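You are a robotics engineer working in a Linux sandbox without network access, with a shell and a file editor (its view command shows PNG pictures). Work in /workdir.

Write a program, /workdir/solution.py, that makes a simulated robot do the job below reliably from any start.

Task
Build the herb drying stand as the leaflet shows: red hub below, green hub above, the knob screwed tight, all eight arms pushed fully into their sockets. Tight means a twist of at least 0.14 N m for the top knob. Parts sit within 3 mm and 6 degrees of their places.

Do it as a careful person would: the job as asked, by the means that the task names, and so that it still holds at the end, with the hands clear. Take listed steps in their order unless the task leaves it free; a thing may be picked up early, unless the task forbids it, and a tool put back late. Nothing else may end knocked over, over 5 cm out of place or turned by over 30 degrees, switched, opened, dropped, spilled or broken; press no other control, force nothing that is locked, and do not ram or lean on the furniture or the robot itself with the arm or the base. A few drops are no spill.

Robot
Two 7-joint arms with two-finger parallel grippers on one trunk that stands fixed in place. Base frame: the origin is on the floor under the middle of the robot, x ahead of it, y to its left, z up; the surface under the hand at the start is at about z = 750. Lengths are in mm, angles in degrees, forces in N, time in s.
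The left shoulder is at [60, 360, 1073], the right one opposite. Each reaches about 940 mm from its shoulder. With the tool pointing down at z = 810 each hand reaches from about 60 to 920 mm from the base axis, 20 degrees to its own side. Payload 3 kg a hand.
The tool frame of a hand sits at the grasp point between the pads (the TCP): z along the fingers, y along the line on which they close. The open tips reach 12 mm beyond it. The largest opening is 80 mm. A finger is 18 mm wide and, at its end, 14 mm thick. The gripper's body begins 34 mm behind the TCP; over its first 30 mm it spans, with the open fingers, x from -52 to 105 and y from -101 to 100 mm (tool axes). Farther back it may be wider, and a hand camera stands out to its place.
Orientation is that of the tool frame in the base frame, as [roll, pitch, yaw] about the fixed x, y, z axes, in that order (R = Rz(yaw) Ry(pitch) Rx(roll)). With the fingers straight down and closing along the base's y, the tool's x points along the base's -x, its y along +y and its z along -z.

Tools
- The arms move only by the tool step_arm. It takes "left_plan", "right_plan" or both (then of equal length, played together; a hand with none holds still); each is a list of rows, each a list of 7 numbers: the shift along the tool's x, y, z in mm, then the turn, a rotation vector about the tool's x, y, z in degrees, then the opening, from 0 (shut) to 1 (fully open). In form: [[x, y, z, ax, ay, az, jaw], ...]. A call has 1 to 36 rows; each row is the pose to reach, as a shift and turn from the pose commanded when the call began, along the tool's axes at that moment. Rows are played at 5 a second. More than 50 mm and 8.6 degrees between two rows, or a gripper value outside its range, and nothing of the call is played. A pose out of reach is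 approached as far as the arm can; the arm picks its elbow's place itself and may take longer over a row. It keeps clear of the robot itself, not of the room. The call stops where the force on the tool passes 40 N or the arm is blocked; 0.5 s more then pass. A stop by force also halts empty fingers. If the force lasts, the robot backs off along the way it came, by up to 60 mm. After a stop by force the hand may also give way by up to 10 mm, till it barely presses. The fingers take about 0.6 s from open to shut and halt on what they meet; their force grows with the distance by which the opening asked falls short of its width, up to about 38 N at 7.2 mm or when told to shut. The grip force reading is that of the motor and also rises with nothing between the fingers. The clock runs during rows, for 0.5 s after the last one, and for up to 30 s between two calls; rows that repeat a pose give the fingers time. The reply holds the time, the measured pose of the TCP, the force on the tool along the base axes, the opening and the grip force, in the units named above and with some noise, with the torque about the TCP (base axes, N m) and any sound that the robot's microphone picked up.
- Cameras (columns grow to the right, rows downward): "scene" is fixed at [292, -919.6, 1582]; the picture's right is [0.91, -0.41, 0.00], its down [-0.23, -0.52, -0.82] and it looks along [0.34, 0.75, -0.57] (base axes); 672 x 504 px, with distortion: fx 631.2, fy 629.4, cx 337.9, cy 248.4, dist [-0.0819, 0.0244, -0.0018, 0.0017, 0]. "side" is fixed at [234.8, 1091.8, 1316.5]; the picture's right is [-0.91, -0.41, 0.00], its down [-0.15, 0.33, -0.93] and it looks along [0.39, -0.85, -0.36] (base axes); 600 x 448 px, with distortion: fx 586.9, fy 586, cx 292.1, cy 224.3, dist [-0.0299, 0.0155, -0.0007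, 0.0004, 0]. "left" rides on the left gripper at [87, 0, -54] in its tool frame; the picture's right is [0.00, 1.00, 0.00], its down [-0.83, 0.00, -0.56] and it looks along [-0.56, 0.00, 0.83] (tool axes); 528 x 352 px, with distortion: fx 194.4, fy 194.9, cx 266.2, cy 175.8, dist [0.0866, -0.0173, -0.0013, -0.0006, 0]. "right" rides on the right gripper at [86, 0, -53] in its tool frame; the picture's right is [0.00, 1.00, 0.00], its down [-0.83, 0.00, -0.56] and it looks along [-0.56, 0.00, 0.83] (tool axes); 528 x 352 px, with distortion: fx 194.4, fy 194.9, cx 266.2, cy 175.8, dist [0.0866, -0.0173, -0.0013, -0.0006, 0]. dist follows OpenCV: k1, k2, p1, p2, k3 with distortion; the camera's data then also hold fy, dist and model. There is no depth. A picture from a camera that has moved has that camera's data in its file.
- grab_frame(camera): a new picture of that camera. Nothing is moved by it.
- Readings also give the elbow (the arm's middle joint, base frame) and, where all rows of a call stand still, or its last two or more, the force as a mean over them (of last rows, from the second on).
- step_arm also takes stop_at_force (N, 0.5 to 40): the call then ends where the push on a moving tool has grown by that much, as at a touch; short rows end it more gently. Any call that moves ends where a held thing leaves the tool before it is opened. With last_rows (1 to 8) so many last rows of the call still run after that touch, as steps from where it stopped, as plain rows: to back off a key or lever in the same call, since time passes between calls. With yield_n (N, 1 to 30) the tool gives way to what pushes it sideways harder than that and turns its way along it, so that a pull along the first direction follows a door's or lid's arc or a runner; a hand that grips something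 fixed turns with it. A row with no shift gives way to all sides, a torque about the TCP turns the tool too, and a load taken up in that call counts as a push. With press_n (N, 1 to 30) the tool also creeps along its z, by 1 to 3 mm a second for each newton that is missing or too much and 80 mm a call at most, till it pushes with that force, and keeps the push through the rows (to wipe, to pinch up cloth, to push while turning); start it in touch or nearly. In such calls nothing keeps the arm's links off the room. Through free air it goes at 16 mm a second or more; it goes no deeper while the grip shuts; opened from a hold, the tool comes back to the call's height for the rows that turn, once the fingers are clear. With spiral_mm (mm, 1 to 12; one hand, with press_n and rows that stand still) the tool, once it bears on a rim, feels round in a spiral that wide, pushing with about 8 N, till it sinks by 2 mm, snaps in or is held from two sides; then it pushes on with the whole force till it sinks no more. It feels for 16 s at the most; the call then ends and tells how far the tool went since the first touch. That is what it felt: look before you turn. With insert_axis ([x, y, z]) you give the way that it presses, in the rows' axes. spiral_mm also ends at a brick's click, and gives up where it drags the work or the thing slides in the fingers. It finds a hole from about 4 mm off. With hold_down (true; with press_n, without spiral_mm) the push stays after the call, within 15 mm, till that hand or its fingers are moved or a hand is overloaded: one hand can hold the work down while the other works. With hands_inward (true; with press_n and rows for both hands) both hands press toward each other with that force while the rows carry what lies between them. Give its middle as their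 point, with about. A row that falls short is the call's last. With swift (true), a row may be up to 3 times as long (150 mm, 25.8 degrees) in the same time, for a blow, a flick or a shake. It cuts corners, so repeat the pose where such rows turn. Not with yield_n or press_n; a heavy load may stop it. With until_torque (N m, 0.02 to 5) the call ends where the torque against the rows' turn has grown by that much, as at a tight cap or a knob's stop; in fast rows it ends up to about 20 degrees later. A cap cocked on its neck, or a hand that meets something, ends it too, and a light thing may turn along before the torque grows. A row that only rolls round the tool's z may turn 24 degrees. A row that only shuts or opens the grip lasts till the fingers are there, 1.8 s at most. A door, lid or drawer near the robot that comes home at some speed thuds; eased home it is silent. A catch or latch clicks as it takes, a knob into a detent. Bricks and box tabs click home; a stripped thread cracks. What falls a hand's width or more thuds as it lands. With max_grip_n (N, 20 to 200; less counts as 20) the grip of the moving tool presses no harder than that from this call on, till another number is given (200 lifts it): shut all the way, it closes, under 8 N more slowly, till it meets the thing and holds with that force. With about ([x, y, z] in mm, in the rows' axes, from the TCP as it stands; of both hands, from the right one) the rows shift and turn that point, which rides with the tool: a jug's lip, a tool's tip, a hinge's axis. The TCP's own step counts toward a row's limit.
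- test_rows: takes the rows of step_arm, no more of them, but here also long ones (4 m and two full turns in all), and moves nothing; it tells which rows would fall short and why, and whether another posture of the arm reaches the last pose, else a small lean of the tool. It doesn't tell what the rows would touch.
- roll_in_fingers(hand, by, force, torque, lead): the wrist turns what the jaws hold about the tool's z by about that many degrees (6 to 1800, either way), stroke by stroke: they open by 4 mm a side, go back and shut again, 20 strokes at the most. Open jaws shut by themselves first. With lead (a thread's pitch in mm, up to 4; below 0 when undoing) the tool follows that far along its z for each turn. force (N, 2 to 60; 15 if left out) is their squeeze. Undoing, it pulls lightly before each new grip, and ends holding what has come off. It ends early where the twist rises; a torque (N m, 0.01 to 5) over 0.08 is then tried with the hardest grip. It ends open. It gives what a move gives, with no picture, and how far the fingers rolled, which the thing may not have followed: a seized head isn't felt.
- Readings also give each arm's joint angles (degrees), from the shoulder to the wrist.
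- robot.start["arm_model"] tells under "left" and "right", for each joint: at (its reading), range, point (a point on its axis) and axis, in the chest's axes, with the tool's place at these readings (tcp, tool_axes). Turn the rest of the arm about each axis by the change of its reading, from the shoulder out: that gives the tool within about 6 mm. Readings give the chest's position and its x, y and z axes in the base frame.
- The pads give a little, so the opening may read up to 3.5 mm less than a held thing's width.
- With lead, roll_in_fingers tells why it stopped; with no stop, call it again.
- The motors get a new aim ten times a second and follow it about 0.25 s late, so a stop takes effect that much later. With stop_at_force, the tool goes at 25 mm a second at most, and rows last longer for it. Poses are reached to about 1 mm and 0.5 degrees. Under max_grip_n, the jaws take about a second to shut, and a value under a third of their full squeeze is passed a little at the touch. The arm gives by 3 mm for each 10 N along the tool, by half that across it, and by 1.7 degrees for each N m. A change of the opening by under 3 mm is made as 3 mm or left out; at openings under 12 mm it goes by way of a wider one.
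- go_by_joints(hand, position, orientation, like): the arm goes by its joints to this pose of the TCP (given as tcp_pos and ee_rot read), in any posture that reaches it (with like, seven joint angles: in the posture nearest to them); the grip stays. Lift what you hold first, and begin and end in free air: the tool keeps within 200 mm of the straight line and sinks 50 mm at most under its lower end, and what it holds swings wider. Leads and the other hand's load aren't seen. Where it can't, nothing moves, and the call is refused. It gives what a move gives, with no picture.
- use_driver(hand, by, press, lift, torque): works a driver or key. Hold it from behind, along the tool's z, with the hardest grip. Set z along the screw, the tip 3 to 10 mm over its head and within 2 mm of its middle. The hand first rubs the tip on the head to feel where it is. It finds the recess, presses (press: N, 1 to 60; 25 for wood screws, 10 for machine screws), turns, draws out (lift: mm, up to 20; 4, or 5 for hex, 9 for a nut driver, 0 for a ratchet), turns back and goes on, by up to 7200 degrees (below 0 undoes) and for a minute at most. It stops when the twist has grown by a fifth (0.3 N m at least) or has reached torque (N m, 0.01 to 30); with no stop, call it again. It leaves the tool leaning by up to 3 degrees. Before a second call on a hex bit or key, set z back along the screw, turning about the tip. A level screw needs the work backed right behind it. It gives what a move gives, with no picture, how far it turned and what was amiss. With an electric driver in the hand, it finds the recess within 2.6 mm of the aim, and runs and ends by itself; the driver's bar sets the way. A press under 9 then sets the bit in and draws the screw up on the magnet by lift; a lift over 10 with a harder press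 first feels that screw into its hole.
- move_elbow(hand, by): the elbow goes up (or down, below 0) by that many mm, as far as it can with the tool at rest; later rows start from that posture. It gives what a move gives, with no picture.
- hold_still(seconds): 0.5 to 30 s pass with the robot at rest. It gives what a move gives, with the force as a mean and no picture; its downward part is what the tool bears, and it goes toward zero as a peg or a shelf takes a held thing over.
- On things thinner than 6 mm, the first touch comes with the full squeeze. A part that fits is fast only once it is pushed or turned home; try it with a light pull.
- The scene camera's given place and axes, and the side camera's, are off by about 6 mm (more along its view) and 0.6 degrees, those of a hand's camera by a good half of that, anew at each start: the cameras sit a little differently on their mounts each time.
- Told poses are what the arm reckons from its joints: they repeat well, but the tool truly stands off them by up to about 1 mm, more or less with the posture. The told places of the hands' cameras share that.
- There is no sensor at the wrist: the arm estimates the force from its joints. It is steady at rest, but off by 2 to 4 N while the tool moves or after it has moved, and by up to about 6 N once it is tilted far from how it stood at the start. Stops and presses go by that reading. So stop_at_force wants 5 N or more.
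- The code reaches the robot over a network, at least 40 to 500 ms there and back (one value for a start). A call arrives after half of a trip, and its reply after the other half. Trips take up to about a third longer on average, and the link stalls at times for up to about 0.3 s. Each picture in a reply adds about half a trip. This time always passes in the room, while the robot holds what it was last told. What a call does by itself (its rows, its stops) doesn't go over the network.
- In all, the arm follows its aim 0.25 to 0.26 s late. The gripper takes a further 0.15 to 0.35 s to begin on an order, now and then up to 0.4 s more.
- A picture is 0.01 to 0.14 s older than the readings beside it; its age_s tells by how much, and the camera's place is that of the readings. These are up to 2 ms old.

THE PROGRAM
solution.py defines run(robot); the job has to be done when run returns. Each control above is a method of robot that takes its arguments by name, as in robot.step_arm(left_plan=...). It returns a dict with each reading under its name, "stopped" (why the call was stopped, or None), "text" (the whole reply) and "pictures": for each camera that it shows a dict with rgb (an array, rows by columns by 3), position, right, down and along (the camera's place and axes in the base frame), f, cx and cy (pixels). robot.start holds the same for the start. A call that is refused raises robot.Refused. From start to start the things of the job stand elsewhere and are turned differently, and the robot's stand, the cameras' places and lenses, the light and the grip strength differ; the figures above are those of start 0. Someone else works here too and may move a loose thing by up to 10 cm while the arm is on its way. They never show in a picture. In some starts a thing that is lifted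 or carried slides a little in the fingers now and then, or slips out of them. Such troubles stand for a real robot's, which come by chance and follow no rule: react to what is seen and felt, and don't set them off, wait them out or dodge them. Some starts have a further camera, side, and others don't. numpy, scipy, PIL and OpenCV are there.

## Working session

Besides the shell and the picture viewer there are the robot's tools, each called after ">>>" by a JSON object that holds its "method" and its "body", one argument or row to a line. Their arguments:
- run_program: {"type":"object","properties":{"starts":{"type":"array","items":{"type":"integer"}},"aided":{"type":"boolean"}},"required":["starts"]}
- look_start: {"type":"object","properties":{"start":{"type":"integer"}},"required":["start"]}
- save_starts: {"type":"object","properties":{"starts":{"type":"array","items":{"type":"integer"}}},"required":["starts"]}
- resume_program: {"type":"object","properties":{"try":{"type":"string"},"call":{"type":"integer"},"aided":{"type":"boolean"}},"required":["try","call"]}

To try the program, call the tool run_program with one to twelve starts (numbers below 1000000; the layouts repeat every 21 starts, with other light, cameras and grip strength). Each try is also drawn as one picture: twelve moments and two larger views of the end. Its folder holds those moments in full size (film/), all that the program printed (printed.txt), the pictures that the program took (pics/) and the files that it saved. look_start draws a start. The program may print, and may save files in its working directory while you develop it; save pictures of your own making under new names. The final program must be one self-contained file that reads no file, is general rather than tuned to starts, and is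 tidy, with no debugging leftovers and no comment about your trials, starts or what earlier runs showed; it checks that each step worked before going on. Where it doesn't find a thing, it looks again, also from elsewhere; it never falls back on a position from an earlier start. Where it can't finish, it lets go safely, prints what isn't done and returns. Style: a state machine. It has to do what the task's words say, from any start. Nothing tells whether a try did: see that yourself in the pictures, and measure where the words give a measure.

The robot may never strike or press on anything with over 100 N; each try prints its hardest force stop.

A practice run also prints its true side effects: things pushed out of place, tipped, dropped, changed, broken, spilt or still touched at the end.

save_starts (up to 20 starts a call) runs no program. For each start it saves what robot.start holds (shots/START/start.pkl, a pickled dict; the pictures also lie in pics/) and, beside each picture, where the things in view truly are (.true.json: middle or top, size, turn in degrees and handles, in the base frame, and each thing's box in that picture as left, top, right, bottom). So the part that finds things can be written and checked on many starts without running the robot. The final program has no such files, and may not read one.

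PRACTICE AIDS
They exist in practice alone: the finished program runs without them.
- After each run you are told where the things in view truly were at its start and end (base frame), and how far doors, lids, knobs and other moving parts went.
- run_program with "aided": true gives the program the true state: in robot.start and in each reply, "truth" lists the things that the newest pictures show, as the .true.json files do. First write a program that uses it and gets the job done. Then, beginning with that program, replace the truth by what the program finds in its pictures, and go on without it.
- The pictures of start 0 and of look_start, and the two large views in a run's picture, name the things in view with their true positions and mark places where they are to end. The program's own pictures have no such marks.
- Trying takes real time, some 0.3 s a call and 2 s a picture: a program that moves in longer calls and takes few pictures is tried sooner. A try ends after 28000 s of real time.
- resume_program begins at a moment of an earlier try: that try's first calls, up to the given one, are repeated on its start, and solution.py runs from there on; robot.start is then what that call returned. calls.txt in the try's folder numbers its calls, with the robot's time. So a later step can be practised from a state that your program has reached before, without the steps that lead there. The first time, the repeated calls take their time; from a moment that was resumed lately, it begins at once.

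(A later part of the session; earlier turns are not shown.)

```bash
cd /workdir; ls; ls src dev runs; cat src/a_geometry.py src/b_shape.py src/c_parts.py
```

```text
dev
pics
runs
shots
solution.py
src
start0
dev:
base.py
build.py
col.py
geo.py
geo1.py
kin0.py
mont.py
tab.py

runs:
003_start1
004_start0
005_start0
006_start13

src:
a_geometry.py
b_shape.py
c_parts.py
d_vision.py
e_arm.py
import cv2
import numpy as np
from scipy.spatial.transform import Rotation

X, Y, Z = np.eye(3)


# ----------------------------------------------------------------------------
# Poses: 4 x 4 matrices, lengths in mm, angles in degrees
# ----------------------------------------------------------------------------

def unit(v):
    v = np.asarray(v, float)
    return v / np.maximum(np.linalg.norm(v, axis=-1, keepdims=True), 1e-12)


def pose(place=(0, 0, 0), axes=None):
    T = np.eye(4)
    T[:3, 3] = place
    if axes is not None:
        T[:3, :3] = axes
    return T


def shift(x=0.0, y=0.0, z=0.0):
    return pose((x, y, z))


def turn(axis, degrees=1.0):
    return pose(axes=Rotation.from_rotvec(np.asarray(axis, float) * degrees, degrees=True).as_matrix())


def nudge(step):
    """The pose of a shift and a rotation vector."""
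    return pose(step[:3]) @ turn(step[3:])


def inverse(T):
    return pose(-T[:3, :3].T @ T[:3, 3], T[:3, :3].T)


def between(A, B):
    """Shift and rotation vector that lead from pose A to pose B, in A's axes."""
    T = inverse(A) @ B
    return np.r_[T[:3, 3], Rotation.from_matrix(T[:3, :3]).as_rotvec(degrees=True)]


def apply(T, points):
    return np.asarray(points, float) @ T[:3, :3].T + T[:3, 3]


def angle(a, b):
    return np.degrees(np.arccos(np.clip(unit(a) @ unit(b), -1, 1)))


def heading(v):
    return np.degrees(np.arctan2(v[1], v[0]))


def wrap(degrees, period=360.0):
    return (degrees + period / 2) % period - period / 2


def frame(place, z, x):
    """The pose whose z axis is z and whose x axis is as near to x as can be."""
    z = unit(z)
    y = unit(np.cross(z, x))
    return pose(place, np.column_stack([np.cross(y, z), y, z]))


# ----------------------------------------------------------------------------
# Shapes: solids that hide things, and the edges that they show in a picture
# ----------------------------------------------------------------------------

CREASE, HOLE = 0, 1


class Shape:
    def __init__(self, colour, spacing=2.0):
        self.colour = colour
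        self.spacing = spacing
        self.marks = np.zeros((0, 10))   # point, tangent, way into the hole, kind
        self.rings = np.zeros((0, 8))    # centre, axis, radius, slope
        self.cones = np.zeros((0, 9))    # base, axis, length, radius, slope
        self.boxes = np.zeros((0, 15))   # centre, three axes, half sizes
        self.eggs = []                   # centre, half sizes

    def _steps(self, length, least=1):
        n = max(least, int(round(length / self.spacing)))
        return (np.arange(n) + 0.5) / n

    def _mark(self, T, points, tangents, inward, kind):
        R = T[:3, :3].T
        rows = np.column_stack([apply(T, points), tangents @ R, inward @ R, np.full(len(points), kind)])
        self.marks = np.vstack([self.marks, rows])

    def line(self, T, a, b, kind=CREASE, inward=Z):
        a, b = np.asarray(a, float), np.asarray(b, float)
        spacing = 0.5 if kind == HOLE else 1.0
        s = 0.08 + 0.84 * self._steps(np.linalg.norm(b - a) / spacing, 2)[:, None]
        self._mark(T, a + s * (b - a), np.tile(unit(b - a), (len(s), 1)), np.tile(inward, (len(s), 1)), kind)

    def circle(self, T, z, r, kind=CREASE):
        a = 2 * np.pi * self._steps(2 * np.pi * r, 12)
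        out = np.column_stack([np.cos(a), np.sin(a), 0 * a])
        self._mark(T, r * out + z * Z, np.cross(Z, out), -out, kind)

    def square_hole(self, T, z, half):
        for k in range(4):
            self.line(T @ turn(Z, 90 * k), (half, -half, z), (half, half, z), HOLE, -X)

    def turned(self, T, profile, sharp=(), outline=True):
        """A solid of revolution about T's z from (z, radius) pairs; sharp lists the pairs that show a rim."""
        for (z0, r0), (z1, r1) in zip(profile, profile[1:]):
            if z1 - z0 < 1e-6:
                continue
            slope = (r1 - r0) / (z1 - z0)
            self.cones = np.vstack([self.cones, np.r_[apply(T, z0 * Z), T[:3, 2], z1 - z0, r0, slope]])
            for s in self._steps(z1 - z0) if outline else ():
                ring = np.r_[apply(T, (z0 + s * (z1 - z0)) * Z), T[:3, 2], r0 + s * (r1 - r0), slope]
                self.rings = np.vstack([self.rings, ring])
        for k in sharp:
            self.circle(T, *profile[k])

    def block(self, T, low, high, edges=True):
        low, high = np.asarray(low, float), np.asarray(high, float)
        self.boxes = np.vstack([self.boxes, np.r_[apply(T, (low + high) / 2), T[:3, :3].T.ravel(), (high - low) / 2]])
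        for k in range(3) if edges else ():
            for u in (low, high):
                for v in (low, high):
                    a = low.copy()
                    a[(k + 1) % 3], a[(k + 2) % 3] = u[(k + 1) % 3], v[(k + 2) % 3]
                    b = a.copy()
                    b[k] = high[k]
                    self.line(T, a, b)

    def egg(self, z, radius, height):
        self.eggs.append((z * Z, np.array([radius, radius, height])))
        a = np.linspace(0.2, np.pi - 0.2, 8)
        self.turned(shift(z=z), list(zip(-height * np.cos(a), radius * np.sin(a))), outline=False)

    def edges(self, eye):
        """Edge points as seen from eye (own frame): rows like marks, and which of them exist."""
        centre, axis, r, slope = self.rings[:, :3], self.rings[:, 3:6], self.rings[:, 6:7], self.rings[:, 7:]
        d = centre - eye
        along = np.sum(d * axis, 1, keepdims=True)
        across = d - along * axis
        cos = (slope * along - r) / np.maximum(np.linalg.norm(across, axis=1, keepdims=True), 1e-6)
        real = np.abs(cos[:, 0]) < 0.98
        cos = np.clip(cos, -1, 1)
        rows = [self.marks]
        for sign in (1, -1):
            out = cos * unit(across) + sign * np.sqrt(1 - cos ** 2) * np.cross(axis, unit(across))
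            rows.append(np.column_stack([centre + r * out, unit(axis + slope * out), -out, 0 * r]))
        for centre, size in self.eggs:
            e = (eye - centre) / size
            a = np.linspace(0, 2 * np.pi, 48, endpoint=False)
            out = np.column_stack([np.cos(a), np.sin(a)]) @ frame(e, e, X + 0.37 * Y)[:3, :2].T
            points = centre + size * (e / (e @ e) + np.sqrt(1 - 1 / (e @ e)) * out)
            rows.append(np.column_stack([points, unit(size * np.cross(e, out)), -out, 0 * a]))
        return np.vstack(rows), np.r_[np.ones(len(self.marks), bool), real, real, np.ones(48 * len(self.eggs), bool)]

    def hit(self, eye, rays, reach, grow=0.0):
        """Which of the unit rays from eye meet the shape within reach, the shape grown by some mm."""
        found = np.zeros(len(rays), bool)
        reach = np.broadcast_to(reach, len(rays))[:, None]
        if len(self.cones):
            axis, length, radius, slope = self.cones[:, 3:6], *self.cones[:, 6:].T
            e = eye - self.cones[:, :3]
            z0 = np.sum(e * axis, 1)
            dz = rays @ axis.T
            dz = np.where(np.abs(dz) < 1e-9, 1e-9, dz)
            ta, tb = (-grow - z0) / dz, (length + grow - z0) / dz
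            t0, t1 = np.maximum(np.minimum(ta, tb), 0), np.minimum(np.maximum(ta, tb), reach)
            r0 = radius + grow * np.hypot(1, slope) + slope * z0
            a = 1 - dz ** 2 * (1 + slope ** 2)
            b = rays @ e.T - z0 * dz - r0 * slope * dz
            c = np.sum(e * e, 1) - z0 ** 2 - r0 ** 2
            mid = np.minimum(np.maximum(-b / np.where(np.abs(a) < 1e-9, 1e-9, a), t0), t1)
            inside = np.min([(a * t + 2 * b) * t + c for t in (t0, t1, mid)], axis=0) < 0
            found |= np.any(inside & (t0 < t1) & (length + 2 * grow > 0), 1)
        for box in self.boxes:
            axes, half = box[3:12].reshape(3, 3), box[12:] + grow
            e, d = axes @ (eye - box[:3]), rays @ axes.T
            d = np.where(np.abs(d) < 1e-9, 1e-9, d)
            ta, tb = (-half - e) / d, (half - e) / d
            found |= np.maximum(np.minimum(ta, tb).max(1), 0) < np.minimum(np.maximum(ta, tb).min(1), reach[:, 0])
        return found

    def cloud(self, spacing=6.0):
        """Points all over the surface."""
        def spread(low, high):
            return np.linspace(low, high, int(np.ceil((high - low) / spacing)) + 1)
        points = []
        for cone in self.cones:
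            length, radius, slope = cone[6:]
            T = frame(cone[:3], cone[3:6], X + 0.37 * Y + 0.11 * Z)
            for z in spread(0, length * np.hypot(1, slope)) / np.hypot(1, slope):
                r = radius + slope * z
                a = spread(0, 2 * np.pi * r)[1:] / r
                points.append(apply(T, np.column_stack([r * np.cos(a), r * np.sin(a), z + 0 * a])))
        for box in self.boxes:
            grid = np.stack(np.meshgrid(*[spread(-h, h) for h in box[12:]]), -1).reshape(-1, 3)
            skin = grid[np.any(np.abs(grid) > box[12:] - 1e-6, 1)]
            points.append(box[:3] + skin @ box[3:12].reshape(3, 3))
        return np.vstack(points)


# ----------------------------------------------------------------------------
# The kit and the gripper. Each part's z is its axis, its origin at its lower end.
# ----------------------------------------------------------------------------

HERE = np.eye(4)
ARM_LENGTH = 130.0
SOCKET_RISE = 15.0
SOCKET_DEPTH = 20.0
POST_SQUARE_TOP, POST_TOP = 209.0, 221.0
SEAT = {"post": 6.0, "red": 134.0, "spacer": 160.0, "green": 190.0, "knob": 216.0}   # heights over the foot's sole


def socket(hub, k):
    """The mouth of a hub's socket in the hub's frame: z points out of it, x upward."""
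    bearing = 90 * k + (45 if hub == "green" else 0)
    return turn(Z, bearing) @ shift(z=6.0) @ turn(Y, 90 - SOCKET_RISE) @ turn(Z, 180) @ shift(z=40.0)


def foot_shape():
    s = Shape("iron", 3.0)
    s.turned(HERE, [(0, 60), (3.5, 60), (14, 28), (20, 20.7), (28, 20.7)], sharp=(0, 1, 4))
    s.square_hole(HERE, 28, 9.1)
    return s


def post_shape():
    s = Shape("wood")
    s.block(HERE, (-8.9, -8.9, 0), (8.9, 8.9, 22))
    s.turned(HERE, [(22, 15), (34, 15), (40, 11.2), (68, 12.6), (109.5, 10.6), (115.6, 15), (128, 15)], sharp=(0, 6))
    s.block(HERE, (-7, -7, 128), (7, 7, POST_SQUARE_TOP))
    s.turned(HERE, [(POST_SQUARE_TOP, 2.7), (POST_TOP, 2.7)], outline=False)
    return s


def hub_shape(colour):
    s = Shape(colour)
    s.turned(HERE, [(0, 16.9), (26, 16.9)], sharp=(0, 1))
    for z in (0, 26):
        s.square_hole(HERE, z, 7.25)
    for k in range(4):
        s.turned(socket(colour, k), [(-25, 9.25), (0, 9.25)], sharp=(1,))
        s.circle(socket(colour, k), 0, 6.25, HOLE)
    return s


def spacer_shape():
    s = Shape("brown")
    s.turned(HERE, [(0, 14.9), (30, 14.9)], sharp=(0, 1))
    for z in (0, 30):
        s.circle(HERE, z, 10.45, HOLE)
    return s


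def knob_shape():
    s = Shape("brass", 1.5)
    s.turned(HERE, [(0, 13), (3, 13), (6, 9)], sharp=(0,))
    s.egg(18.0, 14.3, 14.6)
    return s


def arm_shape():
    s = Shape("wood", 2.5)
    s.turned(HERE, [(0, 5.2), (0.8, 6), (ARM_LENGTH - 0.8, 6), (ARM_LENGTH, 5.2)], sharp=(0, 3))
    return s


def rest_shape():
    s = Shape("wood")
    s.block(HERE, (-14, -14, -5), (1, 14, 5), edges=False)
    return s


def gripper_shape(width, camera=True):
    """The hand in its tool frame; the first two boxes are the finger tips."""
    s = Shape("rubber", 1.0)
    for low, high in (((-9.5, 0, -7), (9.5, 14, 12)), ((-10, 7, -22), (10, 22, -7)), ((-11, 3, -34), (11, 27, -22))):
        for T in (HERE, turn(Z, 180)):
            s.block(T @ shift(y=width / 2), low, high, edges=False)
    s.block(HERE, (-22, -96, -45), (22, 96, -34), edges=False)
    s.block(HERE, (-31, -102, -100), (31, 102, -45), edges=False)
    s.block(HERE, (-53, -20, -82), (-31, 20, -38), edges=False)
    s.block(HERE, (-55, -55, -160), (55, 55, -100), edges=False)
    if camera:
        s.block(HERE, (68, -15, -78), (108, 15, -38), edges=False)
        s.block(HERE, (31, -6, -92), (70, 6, -58), edges=False)
    return s


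def pads_shape(width):
    """The edges of the finger pads that the hand's own camera sees."""
    s = Shape("rubber", 1.0)
    for sign in (1, -1):
        def corner(x, y, z):
            return x, sign * (width / 2 + y), z
        s.line(HERE, corner(9.6, 1, 9.0), corner(9.6, 7, 9.0))
        s.line(HERE, corner(-6.6, 1.5, -6.4), corner(-6.6, 6, -6.4))
        s.line(HERE, corner(9.6, 9.0, 9.0), corner(9.5, 9.1, -6.1))
        s.line(HERE, corner(9.5, 7.8, -6.1), corner(-6.6, 7.6, -6.4))
    return s


SHAPES = {"foot": foot_shape(), "post": post_shape(), "red": hub_shape("red"), "green": hub_shape("green"),
          "spacer": spacer_shape(), "knob": knob_shape(), "arm": arm_shape(), "rest": rest_shape()}
CLOUDS = {kind: shape.cloud() for kind, shape in SHAPES.items()}
MIDDLE = {"foot": 10.0, "post": 100.0, "red": 13.0, "green": 13.0, "spacer": 15.0, "knob": 17.0,
          "arm": ARM_LENGTH / 2, "rest": 0.0}


class Body:
    """A thing and its pose: in the base frame, or in the tool frame of the hand that holds it."""

    def __init__(self, kind, T, hand=None, shape=None):
        self.kind, self.T, self.hand = kind, T, hand
        self.shape = shape or SHAPES[kind]

    def placed(self, tools):
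        return self.T if self.hand is None else tools[self.hand] @ self.T

    @property
    def middle(self):
        return apply(self.T, MIDDLE[self.kind] * Z)
```

```bash
cd /workdir; cat src/d_vision.py src/e_arm.py; cat dev/base.py dev/mont.py dev/tab.py dev/build.py
```

```text
# ----------------------------------------------------------------------------
# Vision: colours, and poses from edges
# ----------------------------------------------------------------------------

def ramp(value, none, full):
    return np.clip((value - none) / (full - none), 0, 1)


def likeness(rgb, colour):
    """How much each pixel looks like a material, from 0 to 1."""
    r, g, b = np.moveaxis(np.maximum(rgb, 0) + 6.0, -1, 0)
    warm, cool, top = np.log(r / g), np.log(b / g), np.maximum(np.maximum(r, g), b)
    if colour == "red":
        return ramp(warm, 0.42, 0.7) * ramp(warm + cool, -0.15, 0.15)
    if colour == "green":
        return ramp(warm, -0.1, -0.25) * ramp(cool, -0.12, -0.3)
    if colour == "wood":
        return ramp(warm - cool, 0.15, 0.4) * ramp(warm, 0.0, 0.1) * ramp(warm, 0.8, 0.6) * ramp(top, 45, 80)
    if colour == "brass":
        return ramp(cool, -0.35, -0.7) * ramp(warm, -0.05, 0.08) * ramp(warm, 0.7, 0.5)
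    if colour == "brown":
        return ramp(warm, 0.18, 0.35) * ramp(warm, 1.0, 0.8) * ramp(cool, -0.15, -0.35) * ramp(top, 190, 140)
    if colour == "iron":
        return ramp(warm - cool, -0.12, 0.08) * ramp(warm - cool, 0.75, 0.5) * ramp(top, 210, 160)
    if colour == "rubber":
        return ramp(top, 140, 90)
    return ramp(warm - cool, 0.16, 0.02) * ramp(cool, -0.2, -0.1) * ramp(top, 35, 60)   # the blue mat


def camera_pose(picture):
    return frame(picture["position"], picture["along"], picture["right"])


class View:
    """One picture of a hand's camera, with where both hands stood."""

    def __init__(self, picture, side, tools, widths, mounts):
        self.side, self.tools, self.mounts = side, tools, mounts
        self.width = widths[side]
        self.rgb = np.asarray(picture["rgb"], np.float32)
        self.lens = np.array([[picture["f"], 0, picture["cx"]],
                              [0, picture.get("fy", picture["f"]), picture["cy"]], [0, 0, 1.0]])
        self.dist = np.asarray(picture.get("dist", np.zeros(5)), float)
        self.hands = [Body("hand", HERE, s, gripper_shape(widths[s], s != side)) for s in tools]

    @property
    def eye(self):
        return self.tools[self.side] @ self.mounts[self.side]

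    def project(self, points):
        """Pixels of points that are given in the camera's frame."""
        x, y = np.clip(points[:, :2] / np.maximum(points[:, 2:], 1.0), -1.9, 1.9).T
        k1, k2, p1, p2, k3 = self.dist
        r2 = np.minimum(x * x + y * y, 3.6)
        gain = 1 + r2 * (k1 + r2 * (k2 + r2 * k3))
        bent = np.column_stack([x * gain + 2 * p1 * x * y + p2 * (r2 + 2 * x * x),
                                y * gain + 2 * p2 * x * y + p1 * (r2 + 2 * y * y)])
        return bent * np.diag(self.lens)[:2] + self.lens[:2, 2]

    def within(self, pixels, margin=5):
        return np.all((pixels > margin) & (pixels < np.array(self.rgb.shape[1::-1]) - 1 - margin), axis=-1)

    def sample(self, pixels):
        pixels = pixels.astype(np.float32)
        return cv2.remap(self.rgb, pixels[..., 0], pixels[..., 1], cv2.INTER_CUBIC, borderMode=cv2.BORDER_REPLICATE)

    def hidden(self, points, bodies, grow=1.0):
        """Which points (base frame) lie behind one of the bodies or a hand."""
        eye = self.eye[:3, 3]
        rays, reach = unit(points - eye), np.linalg.norm(points - eye, axis=1)
        behind = np.zeros(len(points), bool)
        for body in bodies + self.hands:
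            back = inverse(body.placed(self.tools))
            behind |= body.shape.hit(apply(back, eye), rays @ back[:3, :3].T, reach - 2.5 * grow, grow)
        return behind


class Edges:
    """The edges that a body should show in a view, and what the picture has near them."""

    def __init__(self, view, eye, body, others):
        self.view, self.shape = view, body.shape
        placed = body.placed(view.tools)
        T = inverse(eye) @ placed
        origin = inverse(T)[:3, 3]
        rows, keep = body.shape.edges(origin)
        seen = apply(T, rows[:, :3])
        keep &= (seen[:, 2] > 15) & view.within(view.project(seen))
        rows = rows[keep]
        reach = np.linalg.norm(rows[:, :3] - origin, axis=1)
        rays = unit(rows[:, :3] - origin)
        keep = ~body.shape.hit(origin, rays, reach - 0.5, -0.15)
        if body.kind != "pads":
            keep[keep] = ~view.hidden(apply(placed, rows[keep, :3]), [b for b in others if b is not body])
        keep &= np.linalg.norm(np.cross(rays, rows[:, 3:6]), axis=1) > 0.15
        rows, rays = rows[keep], rays[keep]

        across = unit(np.cross(rays, rows[:, 3:6]))
        one, two = (body.shape.hit(origin, unit(rays + s * across * 1.5 / view.lens[0, 0]), 1e4) for s in (1, -1))
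        self.outline = (one != two) & (rows[:, 9] != HOLE)
        self.hole = rows[:, 9] == HOLE
        flip = np.where(self.hole, np.sum(across * rows[:, 6:9], 1) < 0, one & ~two)
        across[flip] *= -1

        self.points = apply(T, rows[:, :3])
        self.pixels = view.project(self.points)
        along = view.project(apply(T, rows[:, :3] + 0.1 * rows[:, 3:6])) - self.pixels
        self.normals = unit(along[:, ::-1] * (1, -1))
        outward = view.project(apply(T, rows[:, :3] + 0.1 * across)) - self.pixels
        self.normals *= np.where(np.sum(outward * self.normals, 1) < 0, -1, 1)[:, None]

    def search(self, span):
        """For each point the offset (px) of the best edge within span along its normal, and its weight."""
        steps = np.arange(-span - 3, span + 3.01, 0.5)
        line = self.pixels[:, None] + steps[:, None] * self.normals[:, None]
        along = (self.normals[:, ::-1] * (1, -1))[:, None]
        profile = sum(self.view.sample(line + k * along) for k in (-1, 0, 1)) / 3
        n = len(steps) - 10

        def at(values, k):
            return values[:, 5 + k:5 + k + n]

        change = (at(profile, 2) - at(profile, -2)) / 2 + at(profile, 1) - at(profile, -1)
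        strength = np.linalg.norm(change, axis=2)
        like = likeness(profile, self.shape.colour)
        inner, outer = (at(like, -3) + at(like, -5)) / 2, (at(like, 3) + at(like, 5)) / 2
        fits = np.where(self.outline[:, None], (0.05 + inner) * (1 - 0.75 * outer), 0.1 + 0.4 * np.maximum(inner, outer))
        fits = np.where(self.hole[:, None], (change.sum(2) < 0) * (0.3 + 0.7 * inner), fits)
        worth = fits * ramp(strength, 6, 40)
        peak = np.zeros_like(strength, bool)
        peak[:, 1:-1] = (strength[:, 1:-1] >= strength[:, :-2]) & (strength[:, 1:-1] > strength[:, 2:])
        offsets = steps[5:-5]
        best = np.argmax(peak * worth * strength ** 0.3 * np.exp(-(offsets / span) ** 2), 1).clip(1, n - 2)
        row = np.arange(len(best))
        a, b, c = (strength[row, best + k] for k in (-1, 0, 1))
        fine = 0.25 * np.clip((a - c) / np.minimum(a - 2 * b + c, -1e-6), -1, 1)
        return offsets[best] + fine, (peak * worth)[row, best]

    def slopes(self, T):
        """How the points move along their normals (px) as a frame at T (camera's frame) shifts and turns."""
        gradient = np.column_stack([np.sum((self.view.project(self.points + 0.05 * d) - self.pixels) * self.normals, 1)
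                                    for d in (X, Y, Z)]) / 0.05 @ T[:3, :3]
        return np.hstack([gradient, np.radians(np.cross(apply(inverse(T), self.points), gradient))])


class Free:
    """A body whose pose is to be measured, and how far it may be off along and about the axes of pivot."""

    def __init__(self, body, spread, pivot=None):
        self.body, self.spread = body, np.asarray(spread, float)
        self.pivot = body.T if pivot is None else pivot
        self.rest = inverse(self.pivot) @ body.T
        self.step = np.zeros(6)
        self.match = 0.0     # share of the expected edges that were found
        self.count = 0       # how many were expected
        self.doubt = self.spread

    def move(self, step):
        self.step = self.step + step
        self.body.T = self.pivot @ nudge(self.step) @ self.rest


VIEW_SPREAD = np.array([0.35, 0.35, 0.35, 0.08, 0.08, 0.08, 0.15])   # camera's pose and the outlines' bias (px)
MOUNT_SPREAD = np.array([4.0, 4.0, 5.0, 0.4, 0.4, 0.4])


def fit(views, free, others=(), spans=(6, 4, 3, 2, 2), told_mount=None):
    """Moves the free bodies until their edges lie on those of the views.

    With told_mount, the mount of the views' camera is measured too."""
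    others = [f.body for f in free if f.body.kind != "pads"] + list(others)
    first = 6 * len(free) + 6
    spread = np.concatenate([f.spread for f in free] + [MOUNT_SPREAD] + [VIEW_SPREAD] * len(views))
    drift = np.zeros((len(views), 7))
    mounts, side = views[0].mounts, views[0].side
    for span in spans:
        off = np.zeros(6) if told_mount is None else between(told_mount, mounts[side])
        H = np.diag(spread ** -2.0)
        pull = -np.concatenate([f.step for f in free] + [off, drift.ravel()]) / spread ** 2
        tally = np.zeros((len(free), 3))
        for v, view in enumerate(views):
            for i, f in enumerate(free):
                own = f.body.hand == view.side
                if f.body.kind == "pads" and not own:
                    continue
                eye = view.eye if own else view.eye @ nudge(drift[v, :6])
                edges = Edges(view, eye, f.body, others)
                if len(edges.points) < 4:
                    continue
                offset, weight = edges.search(span)
                miss = offset - drift[v, 6] * edges.outline
                J = np.zeros((len(miss), len(spread)))
                J[:, 6 * i:6 * i + 6] = edges.slopes(inverse(eye) @ f.body.placed(view.tools) @ inverse(f.rest))
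                camera = -edges.slopes(HERE)
                J[:, first - 6:first] = camera * (told_mount is not None)
                J[:, first + 7 * v:first + 7 * v + 7] = np.column_stack([camera * (not own), edges.outline])
                plain = edges.outline | edges.hole | (f.body.kind == "pads")
                tally[i] += plain.sum(), np.sum(plain * ramp(weight, 0.02, 0.3) * ramp(np.abs(miss), 1.6, 0.8)), 1
                weight = weight / (1 + (miss / (0.3 * span)) ** 2) ** 1.5 / 0.7 ** 2
                H += J.T @ (J * weight[:, None])
                pull += J.T @ (weight * miss)
        spreadings = np.linalg.inv(H)
        step = spreadings @ pull
        drift += step[first:].reshape(-1, 7)
        if told_mount is not None:
            mounts[side] = mounts[side] @ nudge(step[first - 6:first])
        for i, f in enumerate(free):
            f.move(step[6 * i:6 * i + 6])
            f.count, f.match = int(tally[i, 0]), tally[i, 1] / max(tally[i, 0], 20)
            f.doubt = np.sqrt(np.diag(spreadings)[6 * i:6 * i + 6])
    return free


# ----------------------------------------------------------------------------
# The arms: postures, and how near they come to things
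# ----------------------------------------------------------------------------

SIDES = ("left", "right")
SIGN = {"left": 1.0, "right": -1.0}
OTHER = {"left": "right", "right": "left"}
DOWN = turn(Y, 180)
JOINT_LOW = np.array([-164, -99, -164, 6, -164, -33, -209.0])
JOINT_HIGH = np.array([164, 99, 164, 174, 164, 179, 119.0])
UPPER_ARM, FOREARM, ELBOW_OFFSET, WRIST_OFFSET, HAND_LENGTH = 316.0, 384.0, 82.5, 88.0, 207.0


def spin(axis, radians):
    """Rotation matrices about one of the axes 0, 1, 2."""
    radians = np.asarray(radians, float)
    R = np.zeros(radians.shape + (3, 3))
    i, j = (axis + 1) % 3, (axis + 2) % 3
    R[..., axis, axis] = 1
    R[..., i, i] = R[..., j, j] = np.cos(radians)
    R[..., j, i] = np.sin(radians)
    R[..., i, j] = -R[..., j, i]
    return R


class Linkage:
    """One arm's kinematics; joint angles as the robot reads them."""

    def __init__(self, side, chest):
        self.shoulder = np.asarray(chest, float) + (60.0, 360.0 * SIGN[side], 0.0)
        self.sense = np.array([-SIGN[side], 1, -SIGN[side], -1, -SIGN[side], -1, -SIGN[side]])
        self.zero = np.array([0, 0, 0, 0, 0, 180.0, 0])

    def forward(self, joints):
        """Elbows, wrists and tool poses for rows of joint angles."""
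        q = np.radians(np.atleast_2d(joints) * self.sense + self.zero).T
        R = spin(2, q[0]) @ spin(1, q[1]) @ spin(2, q[2])
        elbow = self.shoulder + R @ (ELBOW_OFFSET, 0, UPPER_ARM)
        R = R @ spin(1, -q[3])
        wrist = elbow + R @ (-ELBOW_OFFSET, 0, FOREARM)
        R = R @ spin(2, q[4]) @ spin(1, -q[5])
        tools = np.tile(HERE, (len(wrist), 1, 1))
        tools[:, :3, 3] = wrist + R @ (WRIST_OFFSET, 0, -HAND_LENGTH)
        tools[:, :3, :3] = R @ DOWN[:3, :3] @ spin(2, q[6])
        return elbow, wrist, tools

    def postures(self, T):
        """The postures within the joints' ranges that put the tool at T, as rows of joint angles."""
        last = np.radians(np.arange(JOINT_LOW[6], JOINT_HIGH[6], 1.5) * self.sense[6])
        R6 = T[:3, :3] @ spin(2, -last) @ DOWN[:3, :3]
        back = np.einsum("nji,nj->ni", R6, self.shoulder - T[:3, 3] + R6 @ (WRIST_OFFSET, 0, -HAND_LENGTH))
        a, b = np.hypot(UPPER_ARM, ELBOW_OFFSET), np.hypot(FOREARM, ELBOW_OFFSET)
        cos = (np.sum(back ** 2, 1) - a * a - b * b) / (2 * a * b)
        q4 = -np.arccos(cos.clip(-1, 1)) - np.arctan2(ELBOW_OFFSET, UPPER_ARM) - np.arctan2(ELBOW_OFFSET, FOREARM)
        sx, _, sz = (spin(1, q4) @ (-ELBOW_OFFSET, 0, -UPPER_ARM) + (ELBOW_OFFSET, 0, -FOREARM)).T
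        ok = (np.abs(cos) < 1) & (np.abs(back[:, 1]) < np.abs(sx))
        q5 = np.arcsin(-back[ok, 1] / sx[ok])
        q5 = np.r_[q5, np.pi - q5]
        last, R6, back, q4, sx, sz = (np.concatenate([v[ok], v[ok]]) for v in (last, R6, back, q4, sx, sz))
        q6 = np.arctan2(back[:, 0], back[:, 2]) - np.arctan2(sx * np.cos(q5), sz)
        R = R6 @ spin(1, q6) @ spin(2, -q5) @ spin(1, q4)
        q1, q2, q3 = np.arctan2(R[:, 1, 2], R[:, 0, 2]), np.arccos(R[:, 2, 2].clip(-1, 1)), np.arctan2(R[:, 2, 1], -R[:, 2, 0])
        q = np.vstack([np.column_stack([q1 + k * np.pi, q2 * (1 - 2 * k), q3 + k * np.pi, q4, q5, q6, last]) for k in (0, 1)])
        middle = (JOINT_LOW + JOINT_HIGH) / 2
        joints = middle + wrap((np.degrees(q) - self.zero) * self.sense - middle)
        return joints[np.all((joints > JOINT_LOW + 2) & (joints < JOINT_HIGH - 2), 1) & (joints[:, 3] > 35)]

    @staticmethod
    def strain(joints):
        """How awkward postures are: near a joint's end, stretched out or with the elbow swung far."""
        room = np.minimum(joints - JOINT_LOW, JOINT_HIGH - joints)
        return (3 * np.sum(ramp(room, 25, 0) ** 2, -1) + 4 * ramp(joints[..., 3], 65, 35) ** 2
                + (joints[..., 2] / 50) ** 2 + (joints[..., 0] / 120) ** 2 + (joints[..., 4] / 160) ** 2)

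    def easiest(self, T, near=None, bond=1.0):
        """The strain and joint angles of the best posture for T, kept close to near if given."""
        joints = self.postures(T)
        if not len(joints):
            return np.inf, None
        cost = self.strain(joints)
        if near is not None:
            cost = cost + bond * np.sum(((joints - near) / 60) ** 2, 1)
        return cost.min(), joints[cost.argmin()]
import numpy as np, cv2, pickle, time
from scipy.spatial.transform import Rotation as Rot
def rpy(r): return Rot.from_euler('xyz', r, degrees=True).as_matrix()
def rv(v): return Rot.from_rotvec(np.asarray(v,float), degrees=True).as_matrix()
DOWN=np.diag([-1.,1,-1])
class Arm:
    def __init__(s, robot, side):
        s.r=robot; s.side=side; s.jaw=1.0; s.take(robot.start)
    def take(s, rep):
        s.rep=rep; s.p=np.array(rep[s.side+'_tcp_pos'],float); s.R=rpy(rep[s.side+'_ee_rot'])
    def move(s,p,R=None,jaw=None,step=40,astep=8,**kw):
        R=s.R if R is None else R
        if jaw is not None: s.jaw=jaw
        while True:
            d=s.R.T@(np.asarray(p,float)-s.p); a=Rot.from_matrix(s.R.T@R).as_rotvec(degrees=True)
            n=max(1,int(np.ceil(max(np.linalg.norm(d)/step,np.linalg.norm(a)/astep))))
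            m=min(n,36)
            rows=[[*(d*k/n),*(a*k/n),s.jaw] for k in range(1,m+1)]
            rows=[[float(x) for x in r] for r in rows]
            rep=s.r.step_arm(**{s.side+'_plan':rows},**kw); s.take(rep)
            if m==n or rep['stopped']: return rep
    def look(s):
        rep=s.r.grab_frame(camera=s.side); return rep
import sys,pickle,cv2,numpy as np
def mont(ims,out,cols=2,scale=2,rot=False,labels=None):
    ims=[cv2.resize(i,None,fx=scale,fy=scale,interpolation=cv2.INTER_CUBIC) for i in ims]
    if rot: ims=[np.ascontiguousarray(i[::-1,::-1]) for i in ims]
    if labels:
        for i,l in zip(ims,labels): cv2.putText(i,str(l),(5,20),0,0.7,(255,255,0),2)
    h=max(i.shape[0] for i in ims); w=max(i.shape[1] for i in ims)
    ims=[cv2.copyMakeBorder(i,0,h-i.shape[0],0,w-i.shape[1],cv2.BORDER_CONSTANT) for i in ims]
    while len(ims)%cols: ims.append(np.zeros_like(ims[0]))
    cv2.imwrite(out,np.vstack([np.hstack(ims[i:i+cols]) for i in range(0,len(ims),cols)])[:,:,::-1])
import json,glob,pickle,numpy as np
def truth(i):
    T={}
    for f in glob.glob(f'shots/{i}/pics/*.true.json'):
        for t in json.load(open(f))['things']:
            T[(t['name'],tuple(t['centre']))]=t
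    return list(T.values())
if __name__=='__main__':
  for i in range(11,24):
    T=truth(i); s=pickle.load(open(f'shots/{i}/start.pkl','rb'))
    g=lambda n:[t for t in T if n in t['name']]
    b=(g('work board') or [{'centre':[740,g('drying arm')[0]['centre'][1]-245],'yaw':None}])[0]
    f={'centre':[b['centre'][0]+50,b['centre'][1]]}
    rel=lambda t:np.round((np.array(t['centre'][:2])-f['centre'][:2])).astype(int).tolist()
    print(i,len(s['pictures']),'board',b['centre'],b['yaw'],'foot',[(rel(t),t['yaw']) for t in g('stand foot')], 'L',s['left_tcp_pos'],'R',s['right_tcp_pos'],s['chest position'][2])
    print('    ',*[(n,rel(t),t['centre'][2],t['yaw'],t['tilt']) for n in ['post','spacer','red','green','knob'] for t in g(n)], len(g('drying arm')),set(tuple(rel(t)) for t in g('drying arm'))-set((x,y) for x in (-158,-112,-66,-20) for y in (-245,245)))
import sys,glob
parts=sorted(glob.glob('/workdir/src/[a-z]_*.py'))
def lib(upto='z'):
    return ''.join(open(p).read() for p in parts if p.split('/')[-1][0]<=upto)
if __name__=='__main__':
    open('/workdir/solution.py','w').write(lib(sys.argv[1])+''.join('\n\n'+open(f).read() for f in sys.argv[2:]))
```

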